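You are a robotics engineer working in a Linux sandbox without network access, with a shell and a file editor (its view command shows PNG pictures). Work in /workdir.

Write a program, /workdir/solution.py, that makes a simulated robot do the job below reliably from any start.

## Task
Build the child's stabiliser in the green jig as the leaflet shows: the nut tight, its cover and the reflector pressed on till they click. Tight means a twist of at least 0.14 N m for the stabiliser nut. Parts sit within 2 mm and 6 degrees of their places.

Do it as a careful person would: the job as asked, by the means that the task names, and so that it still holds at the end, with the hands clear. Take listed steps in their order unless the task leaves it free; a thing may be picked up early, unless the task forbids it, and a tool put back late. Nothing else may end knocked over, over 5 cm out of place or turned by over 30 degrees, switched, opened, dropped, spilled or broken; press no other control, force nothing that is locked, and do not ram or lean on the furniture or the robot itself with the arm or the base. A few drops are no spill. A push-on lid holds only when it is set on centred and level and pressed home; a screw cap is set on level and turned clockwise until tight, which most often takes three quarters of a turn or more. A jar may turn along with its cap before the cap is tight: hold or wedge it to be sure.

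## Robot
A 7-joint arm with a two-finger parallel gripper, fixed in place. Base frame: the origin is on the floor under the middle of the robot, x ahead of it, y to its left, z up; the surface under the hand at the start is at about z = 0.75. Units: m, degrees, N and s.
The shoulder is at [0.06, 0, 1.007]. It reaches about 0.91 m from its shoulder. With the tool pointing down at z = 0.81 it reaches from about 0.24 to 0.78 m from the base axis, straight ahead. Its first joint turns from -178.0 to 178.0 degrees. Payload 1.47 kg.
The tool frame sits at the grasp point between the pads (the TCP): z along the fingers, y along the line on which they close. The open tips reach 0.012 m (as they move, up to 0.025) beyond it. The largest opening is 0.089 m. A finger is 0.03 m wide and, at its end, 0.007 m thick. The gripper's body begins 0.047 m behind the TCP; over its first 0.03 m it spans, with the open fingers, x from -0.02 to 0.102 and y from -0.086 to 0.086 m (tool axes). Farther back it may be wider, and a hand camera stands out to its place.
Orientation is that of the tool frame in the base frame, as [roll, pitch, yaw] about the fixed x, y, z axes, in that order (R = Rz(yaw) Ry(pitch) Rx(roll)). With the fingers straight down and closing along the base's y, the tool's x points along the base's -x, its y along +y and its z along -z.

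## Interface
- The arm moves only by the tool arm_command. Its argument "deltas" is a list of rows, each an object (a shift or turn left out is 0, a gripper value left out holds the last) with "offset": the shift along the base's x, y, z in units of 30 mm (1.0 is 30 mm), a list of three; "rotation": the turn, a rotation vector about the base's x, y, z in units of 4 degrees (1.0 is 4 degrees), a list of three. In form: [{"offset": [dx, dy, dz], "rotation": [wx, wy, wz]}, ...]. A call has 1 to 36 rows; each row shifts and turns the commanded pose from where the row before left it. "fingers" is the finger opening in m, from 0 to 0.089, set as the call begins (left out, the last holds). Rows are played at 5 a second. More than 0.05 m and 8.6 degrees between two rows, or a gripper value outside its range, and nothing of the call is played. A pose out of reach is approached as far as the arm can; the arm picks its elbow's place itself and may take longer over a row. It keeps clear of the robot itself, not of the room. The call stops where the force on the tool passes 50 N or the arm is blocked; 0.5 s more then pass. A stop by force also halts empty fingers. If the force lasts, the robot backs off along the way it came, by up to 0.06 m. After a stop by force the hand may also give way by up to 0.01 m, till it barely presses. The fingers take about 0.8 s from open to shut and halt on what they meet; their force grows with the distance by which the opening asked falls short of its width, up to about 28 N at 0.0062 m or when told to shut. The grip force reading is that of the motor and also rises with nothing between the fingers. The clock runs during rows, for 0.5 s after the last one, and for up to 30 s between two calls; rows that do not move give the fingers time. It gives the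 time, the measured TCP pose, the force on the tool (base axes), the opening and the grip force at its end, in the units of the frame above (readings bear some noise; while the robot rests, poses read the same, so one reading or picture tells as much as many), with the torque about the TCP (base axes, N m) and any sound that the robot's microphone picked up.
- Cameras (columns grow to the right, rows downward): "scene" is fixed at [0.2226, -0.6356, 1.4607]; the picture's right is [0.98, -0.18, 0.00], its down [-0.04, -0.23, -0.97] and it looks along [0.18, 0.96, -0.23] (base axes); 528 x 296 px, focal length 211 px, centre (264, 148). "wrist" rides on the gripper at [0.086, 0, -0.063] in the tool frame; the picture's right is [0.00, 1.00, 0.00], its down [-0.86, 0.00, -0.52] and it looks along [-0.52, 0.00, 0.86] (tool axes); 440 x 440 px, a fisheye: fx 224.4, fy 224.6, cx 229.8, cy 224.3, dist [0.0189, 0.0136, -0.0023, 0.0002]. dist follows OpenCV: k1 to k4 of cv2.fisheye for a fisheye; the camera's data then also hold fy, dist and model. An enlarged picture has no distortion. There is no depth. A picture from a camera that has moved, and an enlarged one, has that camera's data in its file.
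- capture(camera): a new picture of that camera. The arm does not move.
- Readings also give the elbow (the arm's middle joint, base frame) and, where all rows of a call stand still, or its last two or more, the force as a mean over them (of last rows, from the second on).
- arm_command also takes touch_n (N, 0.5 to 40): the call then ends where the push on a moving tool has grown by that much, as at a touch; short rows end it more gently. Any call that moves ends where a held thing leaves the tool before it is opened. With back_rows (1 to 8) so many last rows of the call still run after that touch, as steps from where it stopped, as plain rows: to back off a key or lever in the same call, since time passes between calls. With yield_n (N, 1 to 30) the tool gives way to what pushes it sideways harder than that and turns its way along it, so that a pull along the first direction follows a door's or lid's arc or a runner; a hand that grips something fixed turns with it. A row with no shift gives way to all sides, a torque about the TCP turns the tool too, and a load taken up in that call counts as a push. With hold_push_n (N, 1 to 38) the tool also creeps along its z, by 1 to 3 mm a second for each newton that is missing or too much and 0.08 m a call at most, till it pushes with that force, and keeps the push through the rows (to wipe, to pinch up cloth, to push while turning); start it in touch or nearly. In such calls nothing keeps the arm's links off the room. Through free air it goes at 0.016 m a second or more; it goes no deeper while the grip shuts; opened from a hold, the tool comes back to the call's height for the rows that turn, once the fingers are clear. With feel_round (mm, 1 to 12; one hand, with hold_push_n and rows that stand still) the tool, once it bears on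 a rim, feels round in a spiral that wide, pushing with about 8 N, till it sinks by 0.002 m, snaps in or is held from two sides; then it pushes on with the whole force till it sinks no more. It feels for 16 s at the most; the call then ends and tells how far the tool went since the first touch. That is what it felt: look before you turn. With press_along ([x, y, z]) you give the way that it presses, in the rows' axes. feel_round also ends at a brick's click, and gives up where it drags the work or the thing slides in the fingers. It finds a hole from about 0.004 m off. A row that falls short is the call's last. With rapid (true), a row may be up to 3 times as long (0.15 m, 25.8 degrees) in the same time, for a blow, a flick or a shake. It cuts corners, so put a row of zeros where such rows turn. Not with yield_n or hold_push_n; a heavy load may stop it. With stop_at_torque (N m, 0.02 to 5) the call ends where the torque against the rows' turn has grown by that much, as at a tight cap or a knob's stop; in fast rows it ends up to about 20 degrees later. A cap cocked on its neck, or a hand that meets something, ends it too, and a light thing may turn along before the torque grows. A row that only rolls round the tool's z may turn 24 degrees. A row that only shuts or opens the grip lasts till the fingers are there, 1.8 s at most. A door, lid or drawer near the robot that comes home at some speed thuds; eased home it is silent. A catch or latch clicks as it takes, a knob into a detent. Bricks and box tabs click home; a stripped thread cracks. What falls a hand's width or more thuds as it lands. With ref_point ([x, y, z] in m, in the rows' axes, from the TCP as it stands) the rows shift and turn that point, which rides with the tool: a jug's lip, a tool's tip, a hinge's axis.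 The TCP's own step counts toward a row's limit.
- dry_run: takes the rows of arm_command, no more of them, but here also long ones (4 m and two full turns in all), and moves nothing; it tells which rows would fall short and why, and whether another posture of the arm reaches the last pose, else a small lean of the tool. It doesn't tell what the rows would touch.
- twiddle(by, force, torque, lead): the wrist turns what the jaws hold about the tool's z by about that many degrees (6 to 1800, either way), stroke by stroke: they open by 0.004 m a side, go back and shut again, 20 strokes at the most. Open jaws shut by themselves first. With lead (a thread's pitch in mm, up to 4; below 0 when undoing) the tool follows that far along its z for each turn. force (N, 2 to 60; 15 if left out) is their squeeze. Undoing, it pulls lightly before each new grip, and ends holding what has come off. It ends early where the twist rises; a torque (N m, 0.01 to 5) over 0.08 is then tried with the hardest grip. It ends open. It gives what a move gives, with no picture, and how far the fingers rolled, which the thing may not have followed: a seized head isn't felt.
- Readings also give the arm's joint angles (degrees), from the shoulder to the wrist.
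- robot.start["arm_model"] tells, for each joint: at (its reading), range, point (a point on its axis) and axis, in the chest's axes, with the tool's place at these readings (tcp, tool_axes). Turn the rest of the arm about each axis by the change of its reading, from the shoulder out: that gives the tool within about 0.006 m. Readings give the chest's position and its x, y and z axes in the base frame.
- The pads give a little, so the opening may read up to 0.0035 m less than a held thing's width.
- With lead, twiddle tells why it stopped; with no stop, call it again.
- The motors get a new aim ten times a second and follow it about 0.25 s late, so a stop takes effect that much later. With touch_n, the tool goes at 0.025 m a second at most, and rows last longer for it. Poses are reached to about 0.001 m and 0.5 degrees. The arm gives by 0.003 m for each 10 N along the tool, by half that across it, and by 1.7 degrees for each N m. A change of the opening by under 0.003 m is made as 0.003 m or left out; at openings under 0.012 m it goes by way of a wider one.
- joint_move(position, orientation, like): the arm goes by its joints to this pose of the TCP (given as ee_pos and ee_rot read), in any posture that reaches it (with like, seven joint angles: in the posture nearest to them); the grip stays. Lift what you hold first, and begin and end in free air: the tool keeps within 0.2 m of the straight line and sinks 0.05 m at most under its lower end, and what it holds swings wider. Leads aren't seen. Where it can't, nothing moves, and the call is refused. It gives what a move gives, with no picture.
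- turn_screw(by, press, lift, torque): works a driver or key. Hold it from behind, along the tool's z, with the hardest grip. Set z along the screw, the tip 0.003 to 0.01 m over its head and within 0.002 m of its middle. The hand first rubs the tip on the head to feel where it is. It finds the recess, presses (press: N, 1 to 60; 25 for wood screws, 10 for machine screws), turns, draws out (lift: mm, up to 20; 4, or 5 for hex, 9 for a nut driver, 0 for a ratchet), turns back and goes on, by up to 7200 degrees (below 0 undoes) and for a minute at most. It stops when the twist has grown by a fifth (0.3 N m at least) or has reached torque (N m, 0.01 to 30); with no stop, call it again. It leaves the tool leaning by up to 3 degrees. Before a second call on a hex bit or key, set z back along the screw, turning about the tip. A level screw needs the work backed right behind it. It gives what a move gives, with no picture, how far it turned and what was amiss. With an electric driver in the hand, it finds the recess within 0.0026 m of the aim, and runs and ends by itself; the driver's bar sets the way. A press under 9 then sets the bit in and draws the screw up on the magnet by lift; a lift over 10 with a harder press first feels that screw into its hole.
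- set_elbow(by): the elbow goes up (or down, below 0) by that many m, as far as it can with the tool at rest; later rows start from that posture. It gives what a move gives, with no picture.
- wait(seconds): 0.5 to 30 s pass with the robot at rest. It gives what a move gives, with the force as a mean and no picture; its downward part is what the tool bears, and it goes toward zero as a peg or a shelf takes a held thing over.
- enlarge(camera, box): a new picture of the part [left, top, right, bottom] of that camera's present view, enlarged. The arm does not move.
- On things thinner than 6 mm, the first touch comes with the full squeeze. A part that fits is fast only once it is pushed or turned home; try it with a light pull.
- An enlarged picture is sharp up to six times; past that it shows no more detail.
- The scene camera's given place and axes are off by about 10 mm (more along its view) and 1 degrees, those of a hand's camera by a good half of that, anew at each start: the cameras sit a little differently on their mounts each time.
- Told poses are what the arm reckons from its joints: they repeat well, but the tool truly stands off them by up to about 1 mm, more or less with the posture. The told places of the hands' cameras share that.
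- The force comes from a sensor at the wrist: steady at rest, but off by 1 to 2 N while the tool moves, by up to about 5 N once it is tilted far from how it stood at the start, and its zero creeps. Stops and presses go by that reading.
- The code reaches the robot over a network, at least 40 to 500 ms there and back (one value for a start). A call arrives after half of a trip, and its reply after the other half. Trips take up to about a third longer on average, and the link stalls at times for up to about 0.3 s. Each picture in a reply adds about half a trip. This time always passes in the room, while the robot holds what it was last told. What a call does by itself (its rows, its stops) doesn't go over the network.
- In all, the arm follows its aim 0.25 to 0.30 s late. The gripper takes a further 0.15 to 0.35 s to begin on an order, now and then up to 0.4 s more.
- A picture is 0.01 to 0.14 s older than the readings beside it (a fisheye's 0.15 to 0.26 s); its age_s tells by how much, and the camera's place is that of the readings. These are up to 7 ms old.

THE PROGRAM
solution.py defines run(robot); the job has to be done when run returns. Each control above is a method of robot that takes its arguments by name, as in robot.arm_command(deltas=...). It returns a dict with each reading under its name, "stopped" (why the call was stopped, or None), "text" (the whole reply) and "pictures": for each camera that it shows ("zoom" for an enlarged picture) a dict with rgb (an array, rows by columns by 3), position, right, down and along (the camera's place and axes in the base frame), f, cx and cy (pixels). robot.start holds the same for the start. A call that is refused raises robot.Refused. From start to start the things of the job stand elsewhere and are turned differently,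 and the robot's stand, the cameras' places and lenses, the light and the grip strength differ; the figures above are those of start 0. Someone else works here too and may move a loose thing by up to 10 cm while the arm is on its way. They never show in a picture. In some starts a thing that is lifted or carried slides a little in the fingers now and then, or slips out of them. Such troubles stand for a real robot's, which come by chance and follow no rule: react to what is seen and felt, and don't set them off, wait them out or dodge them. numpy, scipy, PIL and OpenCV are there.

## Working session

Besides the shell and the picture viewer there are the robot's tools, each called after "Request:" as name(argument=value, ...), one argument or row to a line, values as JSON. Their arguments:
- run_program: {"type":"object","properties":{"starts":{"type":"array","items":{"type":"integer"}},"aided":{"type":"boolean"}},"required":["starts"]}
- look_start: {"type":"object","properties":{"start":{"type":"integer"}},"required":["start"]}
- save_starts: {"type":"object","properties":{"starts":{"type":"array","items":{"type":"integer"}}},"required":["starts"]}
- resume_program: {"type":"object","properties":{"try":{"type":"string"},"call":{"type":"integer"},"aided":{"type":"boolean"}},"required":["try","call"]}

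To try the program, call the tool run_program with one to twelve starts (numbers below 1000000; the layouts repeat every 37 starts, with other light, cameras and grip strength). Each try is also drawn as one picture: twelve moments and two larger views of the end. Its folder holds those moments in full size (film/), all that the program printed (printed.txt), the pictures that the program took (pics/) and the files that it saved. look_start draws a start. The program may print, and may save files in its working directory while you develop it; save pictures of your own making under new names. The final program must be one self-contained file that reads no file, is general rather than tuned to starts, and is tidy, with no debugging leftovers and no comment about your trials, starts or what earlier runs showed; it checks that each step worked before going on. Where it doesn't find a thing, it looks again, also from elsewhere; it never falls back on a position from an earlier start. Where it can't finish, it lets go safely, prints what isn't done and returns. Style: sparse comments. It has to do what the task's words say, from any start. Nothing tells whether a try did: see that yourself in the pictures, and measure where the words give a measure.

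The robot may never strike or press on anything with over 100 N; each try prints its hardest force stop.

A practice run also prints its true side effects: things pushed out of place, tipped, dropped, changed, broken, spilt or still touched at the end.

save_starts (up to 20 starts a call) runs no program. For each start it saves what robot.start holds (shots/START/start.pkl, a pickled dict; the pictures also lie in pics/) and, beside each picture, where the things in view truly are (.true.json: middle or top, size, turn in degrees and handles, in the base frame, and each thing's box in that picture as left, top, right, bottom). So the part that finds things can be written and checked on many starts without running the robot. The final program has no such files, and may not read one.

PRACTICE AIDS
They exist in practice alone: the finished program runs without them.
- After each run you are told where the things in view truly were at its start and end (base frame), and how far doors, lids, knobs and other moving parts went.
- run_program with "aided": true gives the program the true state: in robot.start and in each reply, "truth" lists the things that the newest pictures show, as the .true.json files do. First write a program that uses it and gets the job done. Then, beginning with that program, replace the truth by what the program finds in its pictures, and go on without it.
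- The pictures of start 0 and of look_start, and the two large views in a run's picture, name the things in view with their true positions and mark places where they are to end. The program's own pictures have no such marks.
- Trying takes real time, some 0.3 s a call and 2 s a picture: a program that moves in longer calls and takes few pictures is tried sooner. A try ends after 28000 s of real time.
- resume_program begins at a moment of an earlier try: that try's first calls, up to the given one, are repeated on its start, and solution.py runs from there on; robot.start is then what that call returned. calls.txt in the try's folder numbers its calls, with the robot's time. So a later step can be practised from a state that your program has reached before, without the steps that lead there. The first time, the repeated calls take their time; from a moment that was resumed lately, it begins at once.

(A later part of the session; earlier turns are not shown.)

```bash
cd /workdir && cat src/c_things.py src/c_units.py
```

```text
# ---------------------------------------------------------------- the things

# The jig's frame lies on the bench under the socket, with x towards the post.
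PLATE = Box((-42, 168), (-30, 30), (0, 8))
POST = Box((127, 143), (-19, 19), (8, 102))
BOSS_TOP = 18.0
BENCH_FRONT = -121.0
SCREWS = vec((-33, -21, 8), (-33, 21, 8), (159, -21, 8), (159, 21, 8))
JIG_POINTS = np.vstack([Box((-42, 168), (-30, 30), (8, 8)).skin(5), POST.skin(5), drum(20, 8, 13), drum(17, 13, BOSS_TOP)])


def socket_shape(eye):
    return np.vstack([ring(16.9, BOSS_TOP), hexagon(17.6, BOSS_TOP)])


def jig_shape(eye):
    corners = [(-41.7, -29.8, 7.8), (167.6, -29.8, 7.8), (167.6, 29.8, 7.8), (-41.7, 29.8, 7.8)]
    rim = np.vstack([line(corners[k - 1], corners[k], (14, 44)[k % 2]) for k in range(4)])
    foot = facing(rim, eye) * (1, 1, 0, 1, 1, 1)
    edges = np.vstack([socket_shape(eye), facing(rim, eye, 180), foot])
    return edges[~POST.hides(eye, edges[:, :3], 1.0)]


# The leaflet's frame lies in its sheet, at the middle of the lower edge, with y up the page.
SHEET = Box((-213, 213), (-4, 306), (-3, 1))
SHEET_SLOPE = Frame((0, 0, 3.5), turn(60, 0, 0))
LEAFLET_FOOT = Box((-210, 210), (0, 196), (0, 2))
LEAFLET_POINTS = np.vstack([SHEET_SLOPE(Box((-210, 210), (-3, 303), (0, 0)).skin(8)), Box((-210, 210), (160, 196), (2, 2)).skin(10)])


def sheet_shape(eye):
    corners = [(-210, 220, 0), (-210, 0, 0), (210, 0, 0), (210, 220, 0)]
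    edges = np.vstack([line(a, b, 40) for a, b in zip(corners, corners[1:])])
    return np.c_[SHEET_SLOPE(edges[:, :3]), edges[:, 3:] @ SHEET_SLOPE.R.T]


def greenness(view):
    red, yellow, _ = tints(view.smooth)
    return ramp(-red, 0.08, 0.2) * ramp(yellow, 0.0, 0.1)


def spot_jig(view, level):
    """The place of a green plate of the jig's size in a wide picture, which way round unknown."""
    points = ground((*view.eye.p[:2], level + 6), 0, 520, 520, 4.0)
    seen = view.shows(points)
    green = view.sample(greenness(view), view.project(points)) * seen
    bare = view.sample(ramp(tints(view.smooth)[0], 0.03, 0.09), view.project(points)) * seen
    best = (0.0, None)
    for yaw in range(0, 180, 4):
        x, y = np.abs(np.moveaxis(ground((0, 0, 0), -yaw, 132, 132, 4.0)[..., :2], -1, 0))
        inside, around = (x < 100) & (y < 27), (x < 122) & (y < 49) & ((x > 108) | (y > 35))
        score = cv2.filter2D(green, -1, inside / inside.sum()) * cv2.filter2D(bare, -1, around / around.sum())
        if score.max() > best[0]:
            middle = points.reshape(-1, 3)[score.argmax()]
            best = (score.max(), upright((*middle[:2], level), yaw))
    return best[1] if best[0] > 0.45 else None


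def spot_leaflet(view, near, bench_tint, reach, swing):
    """The leaflet's place, searched for round the frame given, or None."""
    red, yellow, light = tints(view.smooth)
    paper = ramp(red + yellow - sum(bench_tint[:2]), -0.12, -0.24) * ramp(red, -0.15, -0.08) * ramp(light - bench_tint[2], -0.5, -0.2)
    edges = sheet_shape(None)
    outward = np.cross(edges[:, 3:], SHEET_SLOPE.R[:, 2])
    scores, frames = [], [near]
    for step, turn_step in ((10, 3.0), (3, 1.0)):
        best, shifts = (0.0, frames[-1]), grid_of(reach, step)
        for angle in np.arange(-swing, swing + 0.1, turn_step):
            frame = frames[-1] * upright((0, 0, 0), angle)
            inner, outer = (view.sample(paper, view.project(frame(edges[::2, :3] + side * outward[::2]) + shifts[:, None]))
                            for side in (-step - 3, step + 3))
            score = (inner * (1 - outer)).mean(1)
            if score.max() > best[0]:
                best = (score.max(), frame.moved(shifts[score.argmax()]))
        scores.append(best[0])
        frames.append(best[1])
        reach, swing = 12, 3
    return fit([view], sheet_shape, frames[-1], (4, 4, 0, 0, 0, 1.5), (4, 2))[0] if max(scores) > 0.4 else None


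# ---------------------------------------------------------------- the parts

# A part's frame lies at the foot of its axis.
def bolt_shape(eye):
    head = hexagon(16.9, 6.4)
    head = head[~Box((-5, 5), (-5, 5), (6.4, 65)).hides(eye, head[:, :3])]
    return np.vstack([head, circles(eye, (4.0, 65, 90), (4.85, 64.1, 0)), flanks(4.9, 42, 62, eye)])


def washer_shape(eye):
    """The chamfers can be told from the rims only from the side."""
    if eye[2] > 0.93 * norm(eye):
        return circles(eye, (12.4, 2.3, 90), (5.5, 2.3, 90))
    return circles(eye, (12.0, 2.5, 90), (12.47, 1.9, 30), (12.47, 0.35, 0), (5.72, 2.5, 90), (5.33, 2.1, 150), (5.33, 0.35, 180))


def bush_shape(eye):
    rims = circles(eye, (5.28, 33.4, 135), (5.86, 34, 90), (7.1, 34, 90), (7.55, 33.5, 45), (7.55, 0.45, 0))
    return np.vstack([rims, flanks(7.5, 8, 32, eye)])


def wheel_shape(eye):
    rim = ring(46.95, 21.0, 96)
    return np.vstack([ring(7.8, 32.8), ring(14.7, 33.0), rim[~Box((-14, 14), (-14, 14), (0, 33)).hides(eye, rim[:, :3])]])


def nut_shape(eye):
    return np.vstack([hexagon(16.9, 8.4), facing(hexagon(16.9, 0), eye), ring(5.3, 8.4, 32)])


def cover_shape(eye):
    return np.vstack([circles(eye, (11.95, 15.2, 180), (12.75, 0.4, 0)), flanks(12.85, 1, 13, eye)])


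def reflector_shape(eye):
    return circles(eye, (8.92, 15, 90), (10.62, 12.1, 32), (11.5, 11.65, 0), (11.5, 5.05, 0))


# The leg's frame lies under its bolt hole, with x towards the slot.
LEG_BEND = [(0, 0), (65, 0), (99, 36), (152, 36)]
REFLECTOR_HOLE = 42.0


def leg_shape(eye):
    edges = [ring(5.35, 4, 32), ring(2.8, 4, 16, x=REFLECTOR_HOLE), ring(12.9, 4, 24, 90, 270), ring(12.9, 40, 24, -90, 90, 152)]
    for (x0, z0), (x1, z1) in zip(LEG_BEND, LEG_BEND[1:]):
        edges += [line((x0, y, z0 + 4), (x1, y, z1 + 4), 16) for y in (-12.9, 12.9)]
    return np.vstack(edges)


LEG_BOXES = [Box((-13, 66), (-13, 13), (0, 4)), Box((97, 165), (-13, 13), (36, 40)),
             Box((0, 50), (-13, 13), (0, 4), Frame((65, 0, 0), turn(0, -46.6, 0)))]
LEG_REST = [Box((-8, 152), (-22, 22), (-20, -12)), Box((8, 32), (-22, 22), (-12, 0)), Box((122, 150), (-22, 22), (-12, 36))]
PEG_BOARD = [Box((-25, 25), (-25, 25), (-20, -10)), Box((-3, 3), (-3, 3), (-10, 4))]


class Kind:
    """A sort of part, made of drums or boxes; a period of 60 makes the first drum a hexagon. The fingers
    close to width round the point grip, and their lowest corner stays above low. It counts as seen when
    a picture shows the share bar of its outline."""

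    def __init__(self, name, stuffs, from_above, bar, width, grip, low, drums=(), boxes=(), bore=(0, 0), rims=(), period=0, two_way=False):
        self.name, self.stuffs, self.from_above, self.bar = name, stuffs, from_above, bar
        self.width, self.grip, self.low = width, vec(*grip), low
        self.drums, self.slabs, self.bore, self.period, self.two_way = drums, boxes, bore, period, two_way
        self.boxes = list(boxes) + [Box((-r, r), (-r, r), z) for r, *z in drums]
        self.body = np.vstack([box.skin() for box in boxes] + [drum(*size) for size in drums])
        self.middle = (self.body.min(0) + self.body.max(0)) / 2
        self.size = np.ptp(self.body, axis=0).max() / 2
        self.round = drums[period == 60:]
        edges = [ring(r, z, min(int(4 * r), 90)) for r, z in rims or [(r, z) for r, *ends in self.round for z in ends]]
        edges += [ring(bore[0], z, int(4 * bore[0])) for z in (0, bore[1])]
        if period == 60:
            radius, _, top = drums[0]
            edges += [hexagon(radius * 3 ** 0.5, z)[::2] for z in (0, top)]
            edges += [line(corner, corner + UP * top, 4) for corner in ring(radius, 0, 6)[:, :3]]
        if boxes:
            edges += [from_above(None), from_above(None) - (0, 0, 4, 0, 0, 0)]
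        self.edges = np.vstack(edges)

    def contains(self, points):
        r, z = np.hypot(points[..., 0], points[..., 1]), points[..., 2]
        inside = [(r < radius - (0.2, 1.4)[(radius, low, high) not in self.round]) & (z > low - 0.01) & (z < high + 0.01)
                  for radius, low, high in self.drums] + [box.distance(points) < -0.2 for box in self.slabs]
        return np.any(inside, 0) & ~((r < self.bore[0] + 0.1) & (z < self.bore[1] + 0.1))

    def outline(self, eye):
        """All the edges that the eye sees."""
        edges = np.vstack([self.edges] + [flanks(r, low, high, eye, int((high - low) / 2)) for r, low, high in self.round])
        way = (eye - self.middle) / norm(eye - self.middle)
        return edges[~self.contains(edges[:, None, :3] + np.geomspace(0.7, 2 * self.size, 16)[:, None] * way).any(1)]

    def shape(self, eye):
        """From above, only the edges that show best."""
        away = eye - self.grip
        return self.from_above(eye) if away[2] > 0.3 * norm(away) else self.outline(eye)


BOLT = Kind("bolt", ["steel", "tinted"], bolt_shape, 0.6, 10, (0, 0, 52), 34, [(9.8, 0, 6.4), (5, 6.4, 65)], period=60)
WASHER = Kind("washer", ["steel", "tinted"], washer_shape, 0.55, 25, (0, 0, 2.5), -2, [(12.5, 0, 2.5)], bore=(5.4, 2.5), two_way=True)
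BUSH = Kind("bush", ["brass"], bush_shape, 0.55, 15, (0, 0, 24), 10, [(7.5, 0, 34)], bore=(5.3, 34), two_way=True)
WHEEL = Kind("wheel", ["pink"], wheel_shape, 0.55, 30, (0, 0, 28), 21, [(58, 0, 21), (15, 21, 33)], bore=(7.8, 33))
# Between hub and rim the wheel is sunk.
RECESS, RECESS_FLOOR = 44.0, 13.8
WHEEL.body = np.vstack([WHEEL.body[norm(WHEEL.body[:, :2]) > RECESS], drum(15, RECESS_FLOOR, 33), ring(RECESS, 21, 120)[:, :3],
                        *(ring(r, RECESS_FLOOR, int(r))[:, :3] for r in (22, 30, 38))])
LEG = Kind("leg", ["steel"], leg_shape, 0.4, 26, (58, 0, 2), -7, boxes=LEG_BOXES, period=360)
LEG.body = np.vstack([LEG.body[LEG.body[:, 0] > 0], drum(13, 0, 4)])
NUT = Kind("nut", ["steel", "tinted"], nut_shape, 0.62, 17, (0, 0, 5.5), 1.6, [(9.8, 0, 8.4)], bore=(5.3, 8.4), period=60, two_way=True)
COVER = Kind("cover", ["black", "steel"], cover_shape, 0.7, 26, (0, 0, 9), 2, [(12.9, 0, 15), (1, 15, 18)], bore=(10.5, 14))
REFLECTOR = Kind("reflector", ["orange", "black", "steel"], reflector_shape, 0.7, 23, (0, 0, 10), 6,
                 [(2.6, 0, 5), (11.5, 5, 12.2), (9.5, 12.2, 14.8)],
                 rims=[(2.5, 0), (11.5, 5.05), (11.5, 11.65), (10.62, 12.1), (8.92, 15)])


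class Part:
    def __init__(self, kind, frame, fallen=False):
        self.kind, self.frame, self.fallen = kind, frame, fallen

    @property
    def middle(self):
        return self.frame(self.kind.middle)

    def points(self):
        return self.frame(self.kind.body)


def colours(view, bench_tint, boxes):
    """Maps of how well each pixel of an enlarged picture shows each stuff, and of what is in sight."""
    red, yellow, light = (tint - bench for tint, bench in zip(tints(view.smooth), bench_tint))
    grey = ramp(red + yellow, -0.13, -0.25) * ramp(red, -0.36, -0.27) * ramp(red, 0.05, -0.03)
    maps = {"steel": grey * ramp(light, -0.85, -0.45), "black": grey * ramp(light, -0.25, -0.5),
            "pink": ramp(red, 0.1, 0.25) * ramp(yellow, -0.2, -0.35), "orange": ramp(red, 0.02, 0.1) * ramp(yellow, 0.26, 0.4),
            "brass": ramp(yellow, 0.15, 0.35) * ramp(red, 0.4, 0.3), "dark": ramp(light, -0.7, -1.3),
            "tinted": ramp(yellow, -0.08, -0.16) * ramp(red, 0.4, 0.28) * ramp(red, -0.42, -0.33) * ramp(light, -0.9, -0.6),
            "green": greenness(view),
            "bench": ramp(np.abs(red + yellow), 0.2, 0.1) * ramp(np.abs(red), 0.12, 0.07) * ramp(light, -1.1, -0.8)}
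    maps.update({"no " + name: 1 - shade for name, shade in maps.items()})
    pixels = np.dstack(np.meshgrid(*[np.arange(2.0, size, 4) for size in view.rgb.shape[1::-1]]))
    in_sight = cv2.erode(view.shows(view.eye.p + view.ray(pixels) * 2000, boxes, 3.0).astype(np.float32), np.ones((3, 3)))
    return maps, cv2.resize(in_sight, view.rgb.shape[1::-1])


def rings(z, *radii):
    return np.vstack([ring(r, z, 10)[:, :3] for r in radii])


def bars(x0, x1, y, z0, z1=None):
    return np.vstack([line((x0, side, z0), (x1, side, z0 if z1 is None else z1), 6)[:, :3] for side in (-y, y)])


# The stuffs that show above the spot where a part stands; the leg's spot lies under its flat end.
MARKS = {
    BOLT: [("steel", rings(65, 2)), ("steel", rings(6.4, 7)), ("no steel", rings(6, 14)), ("no steel", rings(65, 9))],
    WASHER: [("steel", rings(2.5, 7.5, 10.5)), ("no steel", rings(2.5, 3.5)), ("no steel", rings(2.5, 15.5))],
    BUSH: [("brass", rings(34, 6.3)), ("dark", rings(34, 3)), ("no dark", rings(34, 6.8)), ("no brass", rings(34, 11))],
    WHEEL: [("pink", rings(33, 11)), ("pink", rings(21, 44)), ("steel", rings(21, 52)), ("no pink", rings(21, 52))],
    LEG: [("steel", bars(-45, 15, 8, 4)), ("steel", bars(45, 110, 9, 40)), ("steel", bars(15, 49, 7, 4, 40)),
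          ("no steel", bars(-50, 15, 18, 4)), ("no steel", bars(50, 110, 18, 40)),
          ("no steel", bars(66, 102, 1, 40)), ("no steel", rings(4, 2) - (50, 0, 0))],
    NUT: [("steel", rings(8.4, 7)), ("no steel", rings(8.4, 3)), ("no steel", rings(8.4, 12))],
    COVER: [("black", rings(16, 4, 9)), ("no black", rings(12, 17))],
    REFLECTOR: [("orange", rings(15, 3, 8)), ("no orange", rings(15, 13))],
}


# The leans at which a part stays on level ground.
RESTS = {BOLT: (0, 94), WASHER: (0,), BUSH: (0, 90), WHEEL: (0,), LEG: (), NUT: (0, 90), COVER: (0, 90, 180), REFLECTOR: (0, 29, 180)}


class Sight:
    """An enlarged picture sorted into stuffs."""

    def __init__(self, view, bench_tint, boxes):
        self.view = view
        self.maps, self.in_sight = colours(view, bench_tint, boxes)

    def read(self, stuff, points):
        """How much of the stuff shows at the points, and whether they are in sight."""
        pixels = self.view.project(points)
        return self.view.sample(self.maps[stuff], pixels), self.view.sample(self.in_sight, pixels)

    def beside(self, known, margin):
        """A map of what is in sight and not among the known points."""
        image = self.in_sight.copy()
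        radii = np.clip(margin * self.view.focal[0] / norm(known - self.view.eye.p), 1, 40).astype(int).tolist()
        for pixel, radius in zip(np.clip(self.view.project(known), -999, 999).astype(int).tolist(), radii):
            cv2.circle(image, pixel, radius, 0, -1)
        return image

    def evidence(self, kind, known):
        """A map that is 1 where the part's stuff shows, -1 on plain ground and 0 on known things."""
        free = self.beside(known, 4)
        own = np.max([self.maps[stuff] * (self.in_sight if stuff in ("pink", "orange") else free) for stuff in kind.stuffs], 0)
        plain = np.max([self.maps[stuff] for stuff in ("bench", "green", "pink") if stuff not in kind.stuffs], 0)
        return (own - plain * (1 - own) * self.in_sight).astype(np.float32)

    def likeness(self, marks, spots, R):
        score, sure = np.ones(len(spots)), np.ones(len(spots))
        for stuff, points in marks:
            shade, seen = self.read(stuff, spots[:, None] + points @ R.T)
            score *= (shade * seen).sum(1) / (seen.sum(1) + 1e-6)
            sure = np.minimum(sure, ramp(seen.mean(1), 0.5, 0.9))
        return score, sure


def spot_parts(sights, kind, spots):
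    """Scores and frames of the likeliest places of an upright part among the spots."""
    stuff, points = MARKS[kind][0]
    probe, headings, origin = (UP * 4, range(0, 360, 4), (-50, 0, 0)) if kind is LEG else (points[0], (0,), (0, 0, 0))
    hints = [sight.read(stuff, spots + probe) for sight in sights]
    near = spots[sum(shade * seen for shade, seen in hints) > 0.3 * sum(seen for _, seen in hints) + 0.1][:30000]
    found = []
    for heading in headings if len(near) else ():
        scores, sure = np.moveaxis([sight.likeness(MARKS[kind], near, turn(0, 0, heading)) for sight in sights], 1, 0)
        score = (scores * sure).sum(0) / np.maximum(sure.sum(0), 1)
        for _ in range(5):
            best = score.argmax()
            if score[best] > 0.15:
                found.append((score[best], upright(near[best], heading) * Frame(origin)))
            score[norm(near - near[best]) < 15] = 0
    return sorted(found, key=lambda find: -find[0])


def blobs(sight, kind, known, level):
    """The places, at about that level, of patches that may be the part, and whether they are of its main stuff."""
    view, alike = sight.view, sight.evidence(kind, known) > 0.5
    for k, image in enumerate([alike & (sight.maps[stuff] > 0.5) for stuff in kind.stuffs] + [alike]):
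        patches = cv2.morphologyEx(image.astype(np.uint8), cv2.MORPH_OPEN, np.ones((3, 3)))
        _, _, stats, middles = cv2.connectedComponentsWithStats(cv2.morphologyEx(patches, cv2.MORPH_CLOSE, np.ones((5, 5))))
        for (_, _, wide, high, area), way in zip(stats[1:], view.ray(middles[1:])):
            point = view.eye.p + way * (level - view.eye.p[2]) / way[2]
            scale = view.scale(point)
            if area / scale ** 2 > 5 * kind.size and max(wide, high) / scale < 2.7 * kind.size + 4:
                yield point, k == 0


def attitudes(kind):
    """The turns in which a part may have come to lie."""
    if kind is LEG:
        return np.array([turn(0, 0, yaw) @ turn(0, pitch, 0) @ turn(roll, 0, 0)
                         for yaw, pitch, roll in product(range(0, 360, 5), range(-28, 29, 7), (0, 18, -18, 90, -90, 180))])
    lowest = 0.5 if kind is WHEEL else -0.3 if kind is BOLT else -0.1 if kind.two_way else -1
    leans = np.degrees(np.arccos(np.linspace(1, lowest, int(min(0.75 * kind.size ** 2, 600) * (1 - lowest)))))
    return np.array([turn(0, 0, 137.5 * k) @ turn(0, lean, 0) @ turn(0, 0, roll)
                     for k, lean in enumerate(leans) for roll in range(0, 60, 20 if kind is NUT else 60)])


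def shader(sights, kind, known):
    """A function that tells how much points in space look like the part, in the mean of the views."""
    maps = [(sight.view, sight.evidence(kind, known)) for sight in sights]
    return lambda points: np.mean([view.sample(image, view.project(points[None])) for view, image in maps], 0)[0]


def rough_poses(shade, kind, guess, level):
    """For each patch of space near the guess that looks like the part in all views, the frames that fill it best."""
    step, reach = 1.2 + kind.size / 30, kind.size + 22
    corner = vec(*guess[:2] - reach - 2 * kind.size, level - 2 * kind.size)
    shape = ((vec(*guess[:2] + reach + 2 * kind.size, level + 120 + 2 * kind.size) - corner) / step).astype(int)
    cells = corner + step * np.indices(shape).reshape(3, -1).T
    inside = (np.abs(cells - vec(*guess[:2], level + 60)) < (reach + kind.size, reach + kind.size, 64)).all(1)
    volume = np.full(len(cells), -1, np.float32)
    volume[inside] = np.concatenate([shade(chunk) for chunk in np.array_split(cells[inside], 40)])
    cells = cells[(volume > 0.55) & (norm((cells - guess)[:, :2]) < reach) & (cells[:, 2] > level)]
    strides, centre, turns = (shape[1] * shape[2], shape[2], 1), kind.body.mean(0), attitudes(kind)
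    bodies = np.round((kind.body[::len(kind.body) // 60 + 1] - centre) @ turns.transpose(0, 2, 1) / step).astype(int) @ strides
    for _ in range(3):
        if len(cells) < 10:
            return
        crowd = cKDTree(cells).query_ball_point(cells, min(kind.size, 12), return_length=True)
        middle = cells[np.argmax(crowd * np.exp(-(2 * norm((cells - guess)[:, :2]) / reach) ** 2))]
        for _ in range(6):
            middle = cells[norm(cells - middle) < 1.3 * kind.size].mean(0)
        cells = cells[norm(cells - middle) > 1.2 * kind.size]
        places = middle + cube_of(kind.size / 4 - 3, step)
        indices = np.round((places - corner) / step).astype(int) @ strides
        fills = np.array([volume[indices[:, None] + body].mean(1) for body in bodies]) - norm(places - middle) / kind.size / 10
        yield [Frame(places[fills[k].argmax()] - turns[k] @ centre, turns[k]) for k in np.argsort(-fills.max(1))[:200]]


def resting_poses(views, shade, kind, guess, boxes, floor):
    """For each way in which the part can rest on level ground, the frame near the guess that suits the views best."""
    spots = floor(guess + grid_of(kind.size / 2 + 22, 1.0))
    for lean in RESTS[kind]:
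        turns = [turn(0, 0, yaw) @ turn(0, lean, 0) for yaw in (range(0, 360, 8) if lean % 180 else range(0, kind.period or 1, 8))]
        frames = [Frame(guess - R @ kind.middle * (1, 1, 0) - UP * (kind.body @ R[2]).min(), R) for R in turns]
        shifts = spots - guess
        fills = np.mean([shade(point + shifts) for frame in frames[::9] for point in frame(kind.body[::len(kind.body) // 20])], 0)
        shifts = shifts[fills > 0.6 * fills.max()]
        if len(shifts):
            yield rank(views, kind.outline, frames, shifts, boxes, 0.6, 0.3)[0]


def find_pose(sights, kind, guess, known, boxes, floor):
    """The frame of a part that lies anyhow near the guess, from several views, and the share of its outline found."""
    views, shade = [sight.view for sight in sights], shader(sights, kind, known)
    fits, spin = [(0.0, 0.0, None)], 15 * bool(kind.period)

    def lens_agrees(sight, frame):
        front = frame.local(sight.view.eye.p)[2] > 10
        orange = sight.read("orange", frame(rings(14 if front else 5, 4, 8)))[0].mean()
        return orange if front else 1 - orange

    def judge(frame, slack, axes, bonus=1.0):
        frame, support = max((fit(views, kind.outline, frame, slack, reaches, boxes, axes)
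                              for reaches in ((2.5, 1.5, 1.0, 0.6, 0.4), (0.8, 0.6, 0.5, 0.4))), key=lambda f: f[1])
        points = frame(kind.body)
        merit = (support - 0.25) * sum(len(view.outline(kind.outline, frame, boxes)) for view in views) * (0.6 + shade(points).mean())
        height = (points - floor(points))[:, 2].min()
        borne = ramp(height, -12, -5) * ramp(min(height, cKDTree(known).query(points)[0].min()), 35, 22)
        borne *= ramp(max(view.shows(points, boxes[:1]).mean() for view in views), 0.6, 0.9)
        if kind is REFLECTOR:
            merit *= 0.2 + np.mean([lens_agrees(sight, frame) for sight in sights])
        fits.append((merit * bonus * borne, support * borne, frame))

    for frame in resting_poses(views, shade, kind, guess, boxes, floor):
        judge(frame, (3, 3, 0.15, 0, 0, 8 * bool(kind.period or frame.lean % 180 > 1)), np.eye(3), 1.25)
        judge(frame, (3, 3, 3, 10, 10, spin), frame.R)
    for frames in rough_poses(shade, kind, guess, floor(guess - 1000)[2]):
        if max(fits, key=lambda f: f[0])[1] > 0.65:
            break
        face_up, face_down = [], []
        for frame in rank(views, kind.outline, frames, cube_of(6, 1.2), boxes, 0.8, 0.3):
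            tried = face_down if frame.lean > 110 else face_up
            if len(tried) < 8 and all(norm(turn_of(frame.R @ other.R.T)) > 12 if kind is LEG else frame.R[:, 2] @ other.R[:, 2] < 0.985
                                      for other in tried):
                tried.append(frame)
                judge(frame, (3, 3, 3, 10, 10, spin), frame.R)
    _, support, frame = max(fits, key=lambda f: f[0])
    if support and kind.two_way and frame.lean > 90:
        frame = frame * Frame(2 * kind.middle, turn(0, 180, 0))
    if support > 0.3 and frame.lean < 45:
        refined = fit(views, kind.shape, frame, (1, 1, 1, 4, 4, spin / 5), (0.8, 0.5, 0.3), boxes, frame.R)
        frame, support = max((frame, support), refined, key=lambda f: f[1])
    return frame, support and support * ramp(np.percentile(shade(frame(0.8 * kind.body + 0.2 * kind.middle)), 85), -0.1, 0.3)
```

```bash
cd /workdir && cat src/d_site.py src/e_find.py
```

```text
# ---------------------------------------------------------------- the workplace

# For each view of the jig: the tool's yaw, tilt and place, and the radius looked at.
JIG_STATIONS = [(180, 0, (0, 0, 135), 60), (120, 0, (0, -30, 160), 70), (60, 10, (30, -50, 210), 125),
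                (180, 28, (10, 0, 170), 70), (180, -18, (20, -10, 200), 125), (235, 0, (0, -10, 140), 60),
                (-50, 0, (-20, -30, 170), 70), (0, 20, (-40, -30, 170), 70)]


class Site:
    """What stands where, and how the hand gets round it."""

    def __init__(self, robot):
        self.arm = Arm(robot)
        self.camera = Camera(self.arm)
        self.level = 750.0
        self.jig = self.leaflet = self.bench_tint = None
        self.loose = []
        self.built = []
        self.stands = []
        self.clutter = self.bulk = np.zeros((0, 3))

    # -- keeping clear

    def screens(self):
        """What may hide a loose part."""
        boxes = [box.at(part.frame) for part in self.built if part.kind is not WHEEL for box in part.kind.boxes]
        return [SHEET.at(self.leaflet * SHEET_SLOPE), POST.at(self.jig)] + boxes

    def obstacles(self, without=()):
        points = [self.leaflet(LEAFLET_POINTS), self.jig(JIG_POINTS), self.bulk] + [box.skin() for box in self.stands]
        return np.vstack(points + [part.points() for part in self.loose + self.built if part not in without])

    def clearance(self, tool, gap, points, load=()):
        """The least distance, up to 25, from the hand and what it holds to the points and the bench."""
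        middles, halves = half_hand(round(gap))
        heights = tool(middles)[:, 2] - halves @ np.abs(tool.R[2]) - self.level
        heights[:2] += 10
        least = min(25, heights.min(), norm(points - self.arm.wrist_point(tool)).min(initial=200) - 65)
        local = tool.local(points)
        near = local[(np.abs(local - (23, 0, -138)) < (105, 105, 185)).all(1)]
        near[:, 1] = np.abs(near[:, 1])
        least = box_distance(near[:, None], middles, halves).min(initial=least)
        for box in load:
            height = tool(box.frame(box.middle))[2] - box.half @ np.abs(tool.R[2] @ box.frame.R) - self.level
            least = min(height, box.distance(local).min(initial=least))
        return least

    def peril(self, tool, box):
        """Grows with the chance that a thing which slips here rolls off the bench."""
        _, inward, height = self.jig.local(tool(box.frame(box.middle)))
        scatter = 12 + max(height - 35, 0)
        return scatter / (scatter + max(inward - BENCH_FRONT, 0))

    def route(self, start, goal, load, points):
        """A way to the goal that rises only where something is in the way, or None. A load is kept low and away from the edge."""
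        arm, ends, step = self.arm, [start, goal], 20 if load else 26
        room = [self.clearance(end, arm.gap, points, load) - 1.5 for end in ends]

        def free(pose):
            need = [r + 0.2 * norm((pose.p - end.p)[:2]) + 0.3 * norm(turn_of(pose.R @ end.R.T)) for r, end in zip(room, ends)]
            if min(norm((pose.p - end.p)[:2]) for end in ends) < 1:
                need = [n - np.clip(r - 2, 0, 14) for n, r in zip(need, room)]
            return (arm.reaches(pose, 16) or any(norm((pose.p - end.p)[:2]) < 30 and abs(wrap(pose.yaw - end.yaw)) < 30 for end in ends)) \
                and self.clearance(pose, arm.gap, points, load) > min(14, *need)

        def lifted(pose, z):
            return pose if any(pose is end and z == end.p[2] for end in ends) else arm.pulled_in(pose.moved(UP * (z - pose.p[2])))

        def lowest(pose):
            floor = min(end.p[2] for end in ends) if load and pose not in ends else pose.p[2]
            return next((z for z in np.arange(floor, self.level + 450, 7) if pose in ends or free(lifted(pose, z))), np.inf)

        ways = []
        for front in (np.inf, 0, -30, -50, -70) if load else (np.inf, 0, -50):
            stops = [start] + [end.moved(self.jig.R[:, 1] * (front - self.jig.local(end.p)[1]))
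                               for end in ends if self.jig.local(end.p)[1] > front + 10] + [goal]
            track = [start] + [pose for a, b in zip(stops, stops[1:]) for pose in arm.between(a, b, step)]
            heights, k = np.array([lowest(pose) for pose in track]), np.arange(len(track))
            heights = (heights - 1.5 * step * np.maximum(np.abs(k - k[:, None]) - 1, 0)).max(1)
            for extra in (0, 15, 40, 80) if np.isfinite(heights).all() else ():
                stops = [start] + [lifted(pose, z + extra) for pose, z in zip(track, heights)] + [goal]
                way = [pose for a, b in zip(stops, stops[1:]) for pose in arm.between(a, b, step + 1, 8.3)]
                if all(free(pose) for pose in way):
                    cost = sum(self.peril(pose, load[0]) for pose in way) if load else 4 * len(way) + max(pose.p[2] for pose in way)
                    ways.append((cost, way))
                    break
        return min(ways, key=lambda way: way[0])[1] if ways else None

    def way_out(self, end, load, points):
        """The poses of a short move from the end to where the hand has room to rise."""
        arm = self.arm
        need = min(self.clearance(end, arm.gap, points, load) - 1.5, 4)
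        for length, swing, rise, heading in product((0, 25, 50, 80, 120), (0, 25, -25, 50, -50), (20, 0, 60), range(0, 360, 30)):
            out = arm.pulled_in(Frame(upright(end.p, heading)(length, 0, rise), turn(0, 0, swing) @ end.R))
            if (length or not heading) and arm.reaches(out, 16) \
                    and all(self.clearance(arm.pulled_in(out.moved(UP * up)), arm.gap, points, load) > 16 for up in range(0, 300, 20)):
                way = arm.between(end, out, 8, 4)
                if all(self.clearance(pose, arm.gap, points, load) > need for pose in way):
                    return [end] + way
        raise Trouble("the hand is hemmed in")

    def way_to(self, goal, load=()):
        points = np.vstack([self.obstacles(), self.clutter])
        if self.clearance(goal, self.arm.gap, points, load) < -0.5:
            raise Trouble("something is in the hand's way")
        way = self.route(self.arm.tool, goal, load, points)
        if way:
            return way
        first, last = (self.way_out(end, load, points) for end in (self.arm.tool, goal))
        way = self.route(first[-1], last[-1], load, points)
        if not way:
            raise Trouble("there is no free way for the hand")
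        return first[1:] + way + last[-2::-1]

    def go(self, goal, load=()):
        arm = self.arm
        if not load and arm.tangled():
            arm.shift(UP * max(5, self.level + 330 - arm.tool.p[2]))
            self.swing_over(self.jig(0, -60, 0))
        way = self.way_to(goal, load)
        rows = 7 if max(tool_angles(pose)[1] for pose in way) > 40 else 34
        for k in range(0, len(way), rows):
            arm.raise_elbow()
            if not arm.follow(way[k:k + rows]):
                break
        if norm(arm.tool.p - goal.p) + norm(turn_of(arm.tool.R @ goal.R.T)) > 8 or arm.reply["stopped"]:
            raise Trouble("the move ended early")

    def viewpoint(self, point, height, aside=(0, 0, 0)):
        """A pose from which the camera looks down on the point."""
        arm, mount, points = self.arm, self.camera.mount, self.obstacles()
        over, options = upright(point + UP * height + aside, bearing(point - arm.shoulder)), []
        for pull, side, roll, tilt in product(range(0, 281, 35), (0, 60, -60), range(-135, 136, 30), (0, 15, 30)):
            eye = over(-pull, side, 0)
            R = tool_frame(eye, over.yaw - roll, tilt).R
            tool = Frame(eye - R @ mount.p, R)
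            sight = tool.R.T @ (point - eye)
            off_best = np.degrees(np.arccos(sight @ turn(0, -16, 0)[:, 2] / norm(sight)))
            if off_best < 32 and arm.reaches(tool):
                swing = abs(arm.wrist_roll(tool) - arm.wrist_roll(arm.tool))
                options.append((pull + 2 * abs(side) + 3 * off_best + 0.3 * swing, len(options), eye, tool))
        for screens in (self.screens(), self.screens()[:1]):
            for _, _, eye, tool in sorted(options):
                if not any(box.hides(eye, point, 8) for box in screens) and self.clearance(tool, arm.gap, points) > 20:
                    return tool
        raise Trouble("there is no place to look from")

    # -- finding the jig

    def find_jig(self):
        arm, camera = self.arm, self.camera
        arm.shift(UP * max(5, self.level + 370 - arm.tool.p[2]), fingers=OPEN / 1000)
        first = np.clip(bearing(arm.tool.p - arm.shoulder), -60, 60)
        headings = sorted(np.arange(-100, 101, 40), key=lambda h: abs(h - first))
        for heading in [first] + headings:
            self.swing_over(upright(arm.shoulder, heading)(420, 0, 0))
            plate = spot_jig(camera.wide(), self.level)
            if plate is None:
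                continue
            self.swing_over(plate.p)
            wide = camera.wide()
            plate = spot_jig(wide, self.level)
            if plate is None:
                continue
            view = camera.close(plate.p, 125)
            ways = [search(view, jig_shape, spins(plate * upright((-63 * side, 0, 0), 90 - 90 * side), range(-4, 5)), grid_of(12, 1))
                    for side in (1, -1)]
            sockets = [fit([view], socket_shape, way, (3, 3, 5, 0, 0, 2), (2, 1))[1] for way in ways]
            self.jig = fit([view], jig_shape, ways[int(np.argmax(sockets))], (3, 3, 5, 0, 0, 2), (2, 1))[0]
            if max(sockets) > 0.5:
                self.read_bench(wide)
                self.find_leaflet(wide)
                return
        raise Trouble("the jig was not found")

    def swing_over(self, point, swivel=0):
        out = point - self.arm.shoulder
        spot = upright((*self.arm.shoulder[:2], self.level + 360), bearing(out))(np.clip(np.hypot(*out[:2]) - 60, 340, 520), 0, 0)
        self.arm.swing_to(tool_frame(spot, bearing(out), 20), swivel)
        self.arm.rest()

    def read_bench(self, view):
        strip = ground(self.jig(0, -60, 0), self.jig.yaw, 180, 25, 5)
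        self.bench_tint = np.median(np.array(tints(view.sample(view.smooth, view.project(strip))))[:, view.shows(strip)], axis=1)

    def find_leaflet(self, view):
        self.leaflet = spot_leaflet(view, self.leaflet or self.jig * upright((60, 120, 0)), self.bench_tint, 130, 27)
        if self.leaflet is None:
            raise Trouble("the leaflet was not found")

    def view_jig(self, stations, elbow=0):
        """Pictures of the jig from those stations that the hand can get to, with the elbow that much higher."""
        arm, points, views = self.arm, self.obstacles(), []
        poses = [(tool_frame(self.jig(place), self.jig.yaw + yaw, tilt), radius) for yaw, tilt, place, radius in stations]
        for tool, radius in sorted(poses, key=lambda pose: arm.wrist_roll(pose[0])):
            if arm.reaches(tool) and self.clearance(tool, arm.gap, points) > 22:
                self.go(tool)
                if elbow:
                    arm.move_elbow(elbow)
                views.append(self.camera.close(self.jig(radius - 55, 0, 12), radius))
                if elbow:
                    arm.move_elbow(250)
        return views

    def calibrate(self):
        """Finds the jig's place, the camera's mount error and the joints' offsets together,
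        from views all round and with the elbow to either side."""
        arm = self.arm
        arm.offsets = np.zeros(7)
        views = self.view_jig(JIG_STATIONS)
        if len(views) < 4:
            raise Trouble("too few views of the jig")
        for swivel in (45, -45):
            arm.shift(UP * (self.level + 300 - arm.tool.p[2]), step=35)
            self.swing_over(self.jig(0, -60, 0), swivel)
            views += self.view_jig(JIG_STATIONS[:2], -70)
        seen = []
        for view in views:
            way = search(view, jig_shape, spins(self.jig, range(-2, 3)), grid_of(20, 0.8))
            seen.append(fit([view], jig_shape, way, (3, 3, 6, 1, 1, 2), (2.5, 1.2, 0.6))[0])

        def unpack(x):
            error, offsets = Frame(x[4:7], turn(*x[7:10])), np.r_[0, x[10:], 0]
            eyes = [arm.correction(view.joints, offsets) * view.told * error for view in views]
            return self.jig.moved(x[:3]) * upright((0, 0, 0), x[3]), error, offsets, eyes

        x = np.zeros(15)
        for reach in (1.0, 0.6, 0.4, 0.3):
            pairs = [match(view, jig_shape, way, reach) for view, way in zip(views, seen)]

            def misses(x):
                jig, _, _, eyes = unpack(x)
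                return np.concatenate([softened(miss(jig, eye), reach) * weight for eye, (miss, weight) in zip(eyes, pairs)]
                                      + [x[4:7] / 20, x[7:10] / 3, x[10:] / 0.1])

            x = least_squares(misses, x, method="lm").x
            jig, error, offsets, eyes = unpack(x)
            for view, eye in zip(views, eyes):
                view.eye = eye
            seen = [fit([view], jig_shape, jig, (0.4, 0.4, 0.4, 0, 0, 0), (0.6,))[0] for view in views]
        self.jig, self.camera.error, self.level, arm.offsets = jig, error, jig.p[2], offsets
        self.leaflet = self.leaflet.moved(UP * (self.level - self.leaflet.p[2]))
        arm.rest()
        if np.median([norm(way.p - jig.p) for way in seen]) > 0.8:
            raise Trouble("the views of the jig do not agree")


# ---------------------------------------------------------------- finding the parts

STATIONS = [(-380, 40), (-270, 190), (-250, 10), (-110, -10), (30, -30), (170, -30), (300, -10), (450, 0), (380, 150)]
FAR_STATIONS = [(560, -20), (540, 150), (-480, 0), (-440, 220)]
STANDS = {WASHER: PEG_BOARD, LEG: LEG_REST}
STAND_HEIGHT = 20.0


class Finder(Site):
    def __init__(self, robot):
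        super().__init__(robot)
        self.last_seen = {}
        self.bare = np.zeros((0, 4))
        self.looks = 0
        self.finds = []

    def on_ground(self, points):
        """The points put down on the bench or on what stands there."""
        points = points * (1, 1, 0) + UP * self.level
        heights = self.level + 8 * (PLATE.at(self.jig).distance(points + UP) < 0)
        for wheel in (part.frame.p for part in self.built if part.kind is WHEEL):
            away = norm((points - wheel)[..., :2])
            heights = np.where(away < 56, wheel[2] + np.where(away < RECESS, RECESS_FLOOR, 21), heights)
        return points + UP * (heights - self.level)[..., None]

    def on_stand(self, part):
        return part.kind in STANDS and part.frame.lean < 8 and abs(part.frame.p[2] - self.level - STAND_HEIGHT) < 4 \
            and PLATE.at(self.jig).distance(part.frame.p) > 25

    def note(self, part):
        self.loose.append(part)
        if self.on_stand(part):
            self.stands += [box.at(part.frame) for box in STANDS[part.kind]]

    def forget(self, part):
        self.loose.remove(part)
        self.last_seen[part.kind] = part.middle

    def known(self):
        """Points on the parts whose places are known, of the wheel only on its tyre."""
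        return np.vstack([self.jig(SCREWS)] + [part.frame(part.kind.body[(part.kind is not WHEEL) | (norm(part.kind.body[:, :2]) > 46)])
                                               for part in self.loose + self.built])

    def sight(self, view):
        return Sight(view, self.bench_tint, self.screens())

    def look_from(self, point, height, aside, radius):
        """A picture of the point from above and a shift aside, or None where the hand cannot get."""
        try:
            self.go(self.viewpoint(point, height, aside))
        except Trouble:
            return None
        return self.camera.close(point, radius)

    def look_round(self, point, radius):
        """Pictures of the point from three sides."""
        self.looks += 1
        asides = [upright((0, 0, 0), self.jig.yaw + 120 * k + 50 * self.looks)(70, 0, 0) for k in range(3)]
        return [view for view in (self.look_from(point, 115 + 1.25 * radius, aside, radius) for aside in asides) if view]

    def look_at(self, part, margin=9):
        return self.camera.close(part.middle, part.kind.size * 1.1 + margin)

    def survey(self, wanted):
        """Looks over the whole bench and lists the loose parts that stand as they are meant to."""
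        self.arm.fingers(OPEN)
        views = []
        for station in sorted(STATIONS, reverse=self.jig.local(self.arm.tool.p)[0] > 30):
            views.append(self.look_from(self.jig(*station, 0), 330, np.zeros(3), 175))
            if station[0] == 30 and views[-1]:
                self.find_leaflet(self.camera.wide())
        views = [view for view in views if view]
        if len(views) < 4:
            raise Trouble("too few views of the bench")
        self.leaflet = fit(views, sheet_shape, self.leaflet, (6, 6, 0, 0, 0, 1.5), (8, 4, 2, 1))[0]
        sights = [self.sight(view) for view in views]
        finds = {part: score for kind in dict.fromkeys(wanted) for score, part in self.detect(sights, kind)}
        # From afar, an upturned reflector looks like the cover.
        doubtful = {part for part, score in finds.items() if score < 0.5 or part.kind is COVER}
        for _ in range(4):
            self.take_stock(sorted(finds, key=lambda part: (wanted.index(part.kind), -finds[part])), wanted, sights)
            try:
                for part in [part for part in self.loose if part in doubtful]:
                    self.measure(part)
                    doubtful.remove(part)
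                return
            except Trouble:
                finds = {other: score for other, score in finds.items()
                         if other.kind is not part.kind or norm(other.middle - part.middle) > 20}

    def detect(self, sights, kind):
        spots = ground(self.jig(0, 72, 0), self.jig.yaw, 540, 197, 3 if kind.size > 40 else 1.5)
        found = spot_parts(sights, kind, self.on_ground(spots))
        if kind in STANDS:
            found += [(score * 1.4, frame) for score, frame in spot_parts(sights, kind, spots + UP * STAND_HEIGHT)]
        return [(score, Part(kind, frame)) for score, frame in found]

    def take_stock(self, parts, wanted, sights):
        """Notes the likeliest of the parts, as many as are wanted and no two at one place."""
        self.loose = []
        for part in parts:
            alone = all(norm((part.middle - other.middle)[:2]) > (20 if other.kind is part.kind else 12)
                        for other in self.loose + self.built)
            if alone and sum(other.kind is part.kind for other in self.loose) < wanted.count(part.kind):
                self.note(part)
        self.map_bench(sights)

    def map_bench(self, sights):
        """Notes how wide the bench is bare at each spot, and what else lies about; big things count as tall."""
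        step, self.bulk = 3.0, np.zeros((0, 3))
        known, spots = self.obstacles(), ground(self.jig(0, 90, 0), self.jig.yaw, 540, 215, step)

        def shows_bench(points):
            return np.max([np.prod(sight.read("bench", points), 0) for sight in sights], 0) > 0.5

        def apart(points, others):
            return cKDTree(others[:, :2]).query(points[..., :2])[0]

        bare = cv2.medianBlur(shows_bench(spots).astype(np.uint8), 3)
        under_parts = apart(spots, np.vstack([self.jig.p] + [part.points() for part in self.loose])) < 10
        self.bare = np.dstack([spots, cv2.distanceTransform(bare | under_parts, cv2.DIST_L2, 5) * step])[::3, ::3].reshape(-1, 4)
        clutter, bulk = [], [self.bulk]
        for sight in sights:
            unknown = sight.beside(known, 10) * sight.maps["no bench"].astype(np.float32)
            strange = sight.view.sample(unknown, sight.view.project(spots)) > 0.5
            strange &= (self.jig.local(spots)[..., 1] > BENCH_FRONT + 30) & (LEAFLET_FOOT.at(self.leaflet).distance(spots) > 8)
            strange = cv2.morphologyEx(strange.astype(np.uint8), cv2.MORPH_OPEN, np.ones((4, 4)))
            _, patches, stats, _ = cv2.connectedComponentsWithStats(strange)
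            clutter.append(((patches > 0) & (bare == 0))[::2, ::2])
            big = spots[::2, ::2][((patches > 0) & (stats[patches, 4] * step ** 2 > 2500))[::2, ::2]]
            for height in (20, 50, 80) if len(big) else ():
                points = big + (sight.view.eye.p - big) * height / (sight.view.eye.p[2] - self.level)
                bulk.append(points[~shows_bench(points[None])[0]])
        self.clutter = spots[::2, ::2][np.any(clutter, 0)] + UP * 12
        self.bulk = np.unique(np.round(np.vstack(bulk) / 6), axis=0) * 6

    def free_spots(self, kind):
        """Bare spots well away from other things, the assembly and the bench's edge; the roomy and near ones first."""
        spots, local = self.bare[:, :3], self.jig.local(self.bare[:, :3])
        room = np.minimum(self.bare[:, 3], cKDTree(self.obstacles()[:, :2]).query(spots[:, :2])[0]) - min(kind.size, 45)
        away = norm((spots - self.arm.shoulder)[:, :2])
        cost = norm(spots - self.arm.tool.p) - 12 * np.minimum(room, 45) + 4 * np.maximum(-40 - local[:, 1], 0)
        cost[(room < 5) | (local[:, 1] < BENCH_FRONT + 50) | (norm(local[:, :2]) < 100 + kind.size) | (away < 330) | (away > 640)] = np.inf
        chosen = []
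        while len(chosen) < 6 and np.isfinite(cost.min()):
            chosen.append(spots[cost.argmin()])
            cost[norm(spots - chosen[-1]) < 45] = np.inf
        return chosen

    def seek(self, kind):
        """Looks for a part however it lies, first where it was last seen and then all over the bench.
        A find that has led nowhere before counts for less."""
        self.arm.fingers(OPEN)
        near = self.last_seen.get(kind, self.jig.p) * (1, 1, 0) + UP * self.level
        finds = [(0.33, None)]
        for spot in self.suspects(kind, near):
            part, support = self.locate(kind, spot)
            if part:
                before = sum(norm(part.middle - find) < 6 for find in self.finds)
                finds.append((support - min(0.06 * before, max(0, support - 0.36)), part))
                if finds[-1][0] > (0.4 if kind is WHEEL else 0.5):
                    break
        _, part = max(finds, key=lambda find: find[0])
        if part:
            self.finds.append(part.middle)
            self.note(part)
        return part

    def suspects(self, kind, near):
        """Goes from view to view and gives each new spot at which something of the part's colour shows."""
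        stations = sorted((self.jig(*station, 0) for station in STATIONS + FAR_STATIONS), key=lambda station: norm(station - near))
        tried = []
        for place in [near] * 3 + stations:
            self.looks += 1
            view = self.look_from(place, 330, upright((0, 0, 0), 137 * self.looks)(70, 0, 0), 175)
            spots = blobs(self.sight(view), kind, self.known(), self.level + 8) if view else ()
            spots = [(norm(spot - near) - 150 * main, spot) for spot, main in spots] + [(60, near)] * (kind in self.last_seen)
            for _, spot in sorted(spots, key=lambda spot: spot[0]):
                if self.jig.local(spot)[1] > BENCH_FRONT - 10 and norm((spot - self.arm.shoulder)[:2]) < 900 \
                        and norm(spot - place) < 180 and all(norm(spot - other) > 20 for other in tried):
                    tried.append(spot)
                    yield self.on_ground(spot)

    def locate(self, kind, spot):
        sights = [self.sight(view) for view in self.look_round(spot + UP * 10, kind.size * 1.2 + 30)]
        frame, support = find_pose(sights, kind, spot, self.known(), self.screens(), self.on_ground) if len(sights) > 1 else (None, 0)
        return frame and Part(kind, frame, fallen=True), support

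    def measure(self, part):
        """Takes a close look at a loose part, to find exactly where it is; gives the picture."""
        kind, screens = part.kind, self.screens()
        self.go(self.viewpoint(part.middle + UP * 5, 170))
        view = self.look_at(part, 24 if part.fallen else 18)
        frames, angles = [part.frame], (0,)

        def best_of(frames):
            starts = [search(view, kind.shape, spins(frame, angles, frame(kind.middle)), grid_of(5, 0.3), screens) for frame in frames]
            fits = [fit([view], kind.shape, frame, (2, 2, 0.3, 0, 0, 3 * bool(kind.period)), boxes=screens) for frame in starts]
            return max(fits, key=lambda f: f[1], default=(None, 0))

        if not part.fallen:
            spots = ground(part.middle, 0, 16 + kind.size / 3, 16 + kind.size / 3, 1.0)
            spots = spots * (1, 1, 0) + UP * (self.level + STAND_HEIGHT) if self.on_stand(part) else self.on_ground(spots)
            frames += [frame for _, frame in spot_parts([self.sight(view)], kind, spots)[:1]]
            angles = {0: (0,), 60: range(0, 60, 4), 360: range(-9, 10)}[kind.period]
        frame, support = best_of(frames)
        if support < (0.33 if part.fallen else kind.bar):
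            self.forget(part)
            if part.fallen:  # it may have rolled on
                shade = shader([self.sight(view)], kind, self.known())
                frame, support = best_of(resting_poses([view], shade, kind, part.middle, screens, self.on_ground))
            if support < kind.bar:
                raise Trouble(f"the {kind.name} is not where it seemed to be")
            self.note(part)
        part.frame = frame
        return view
```

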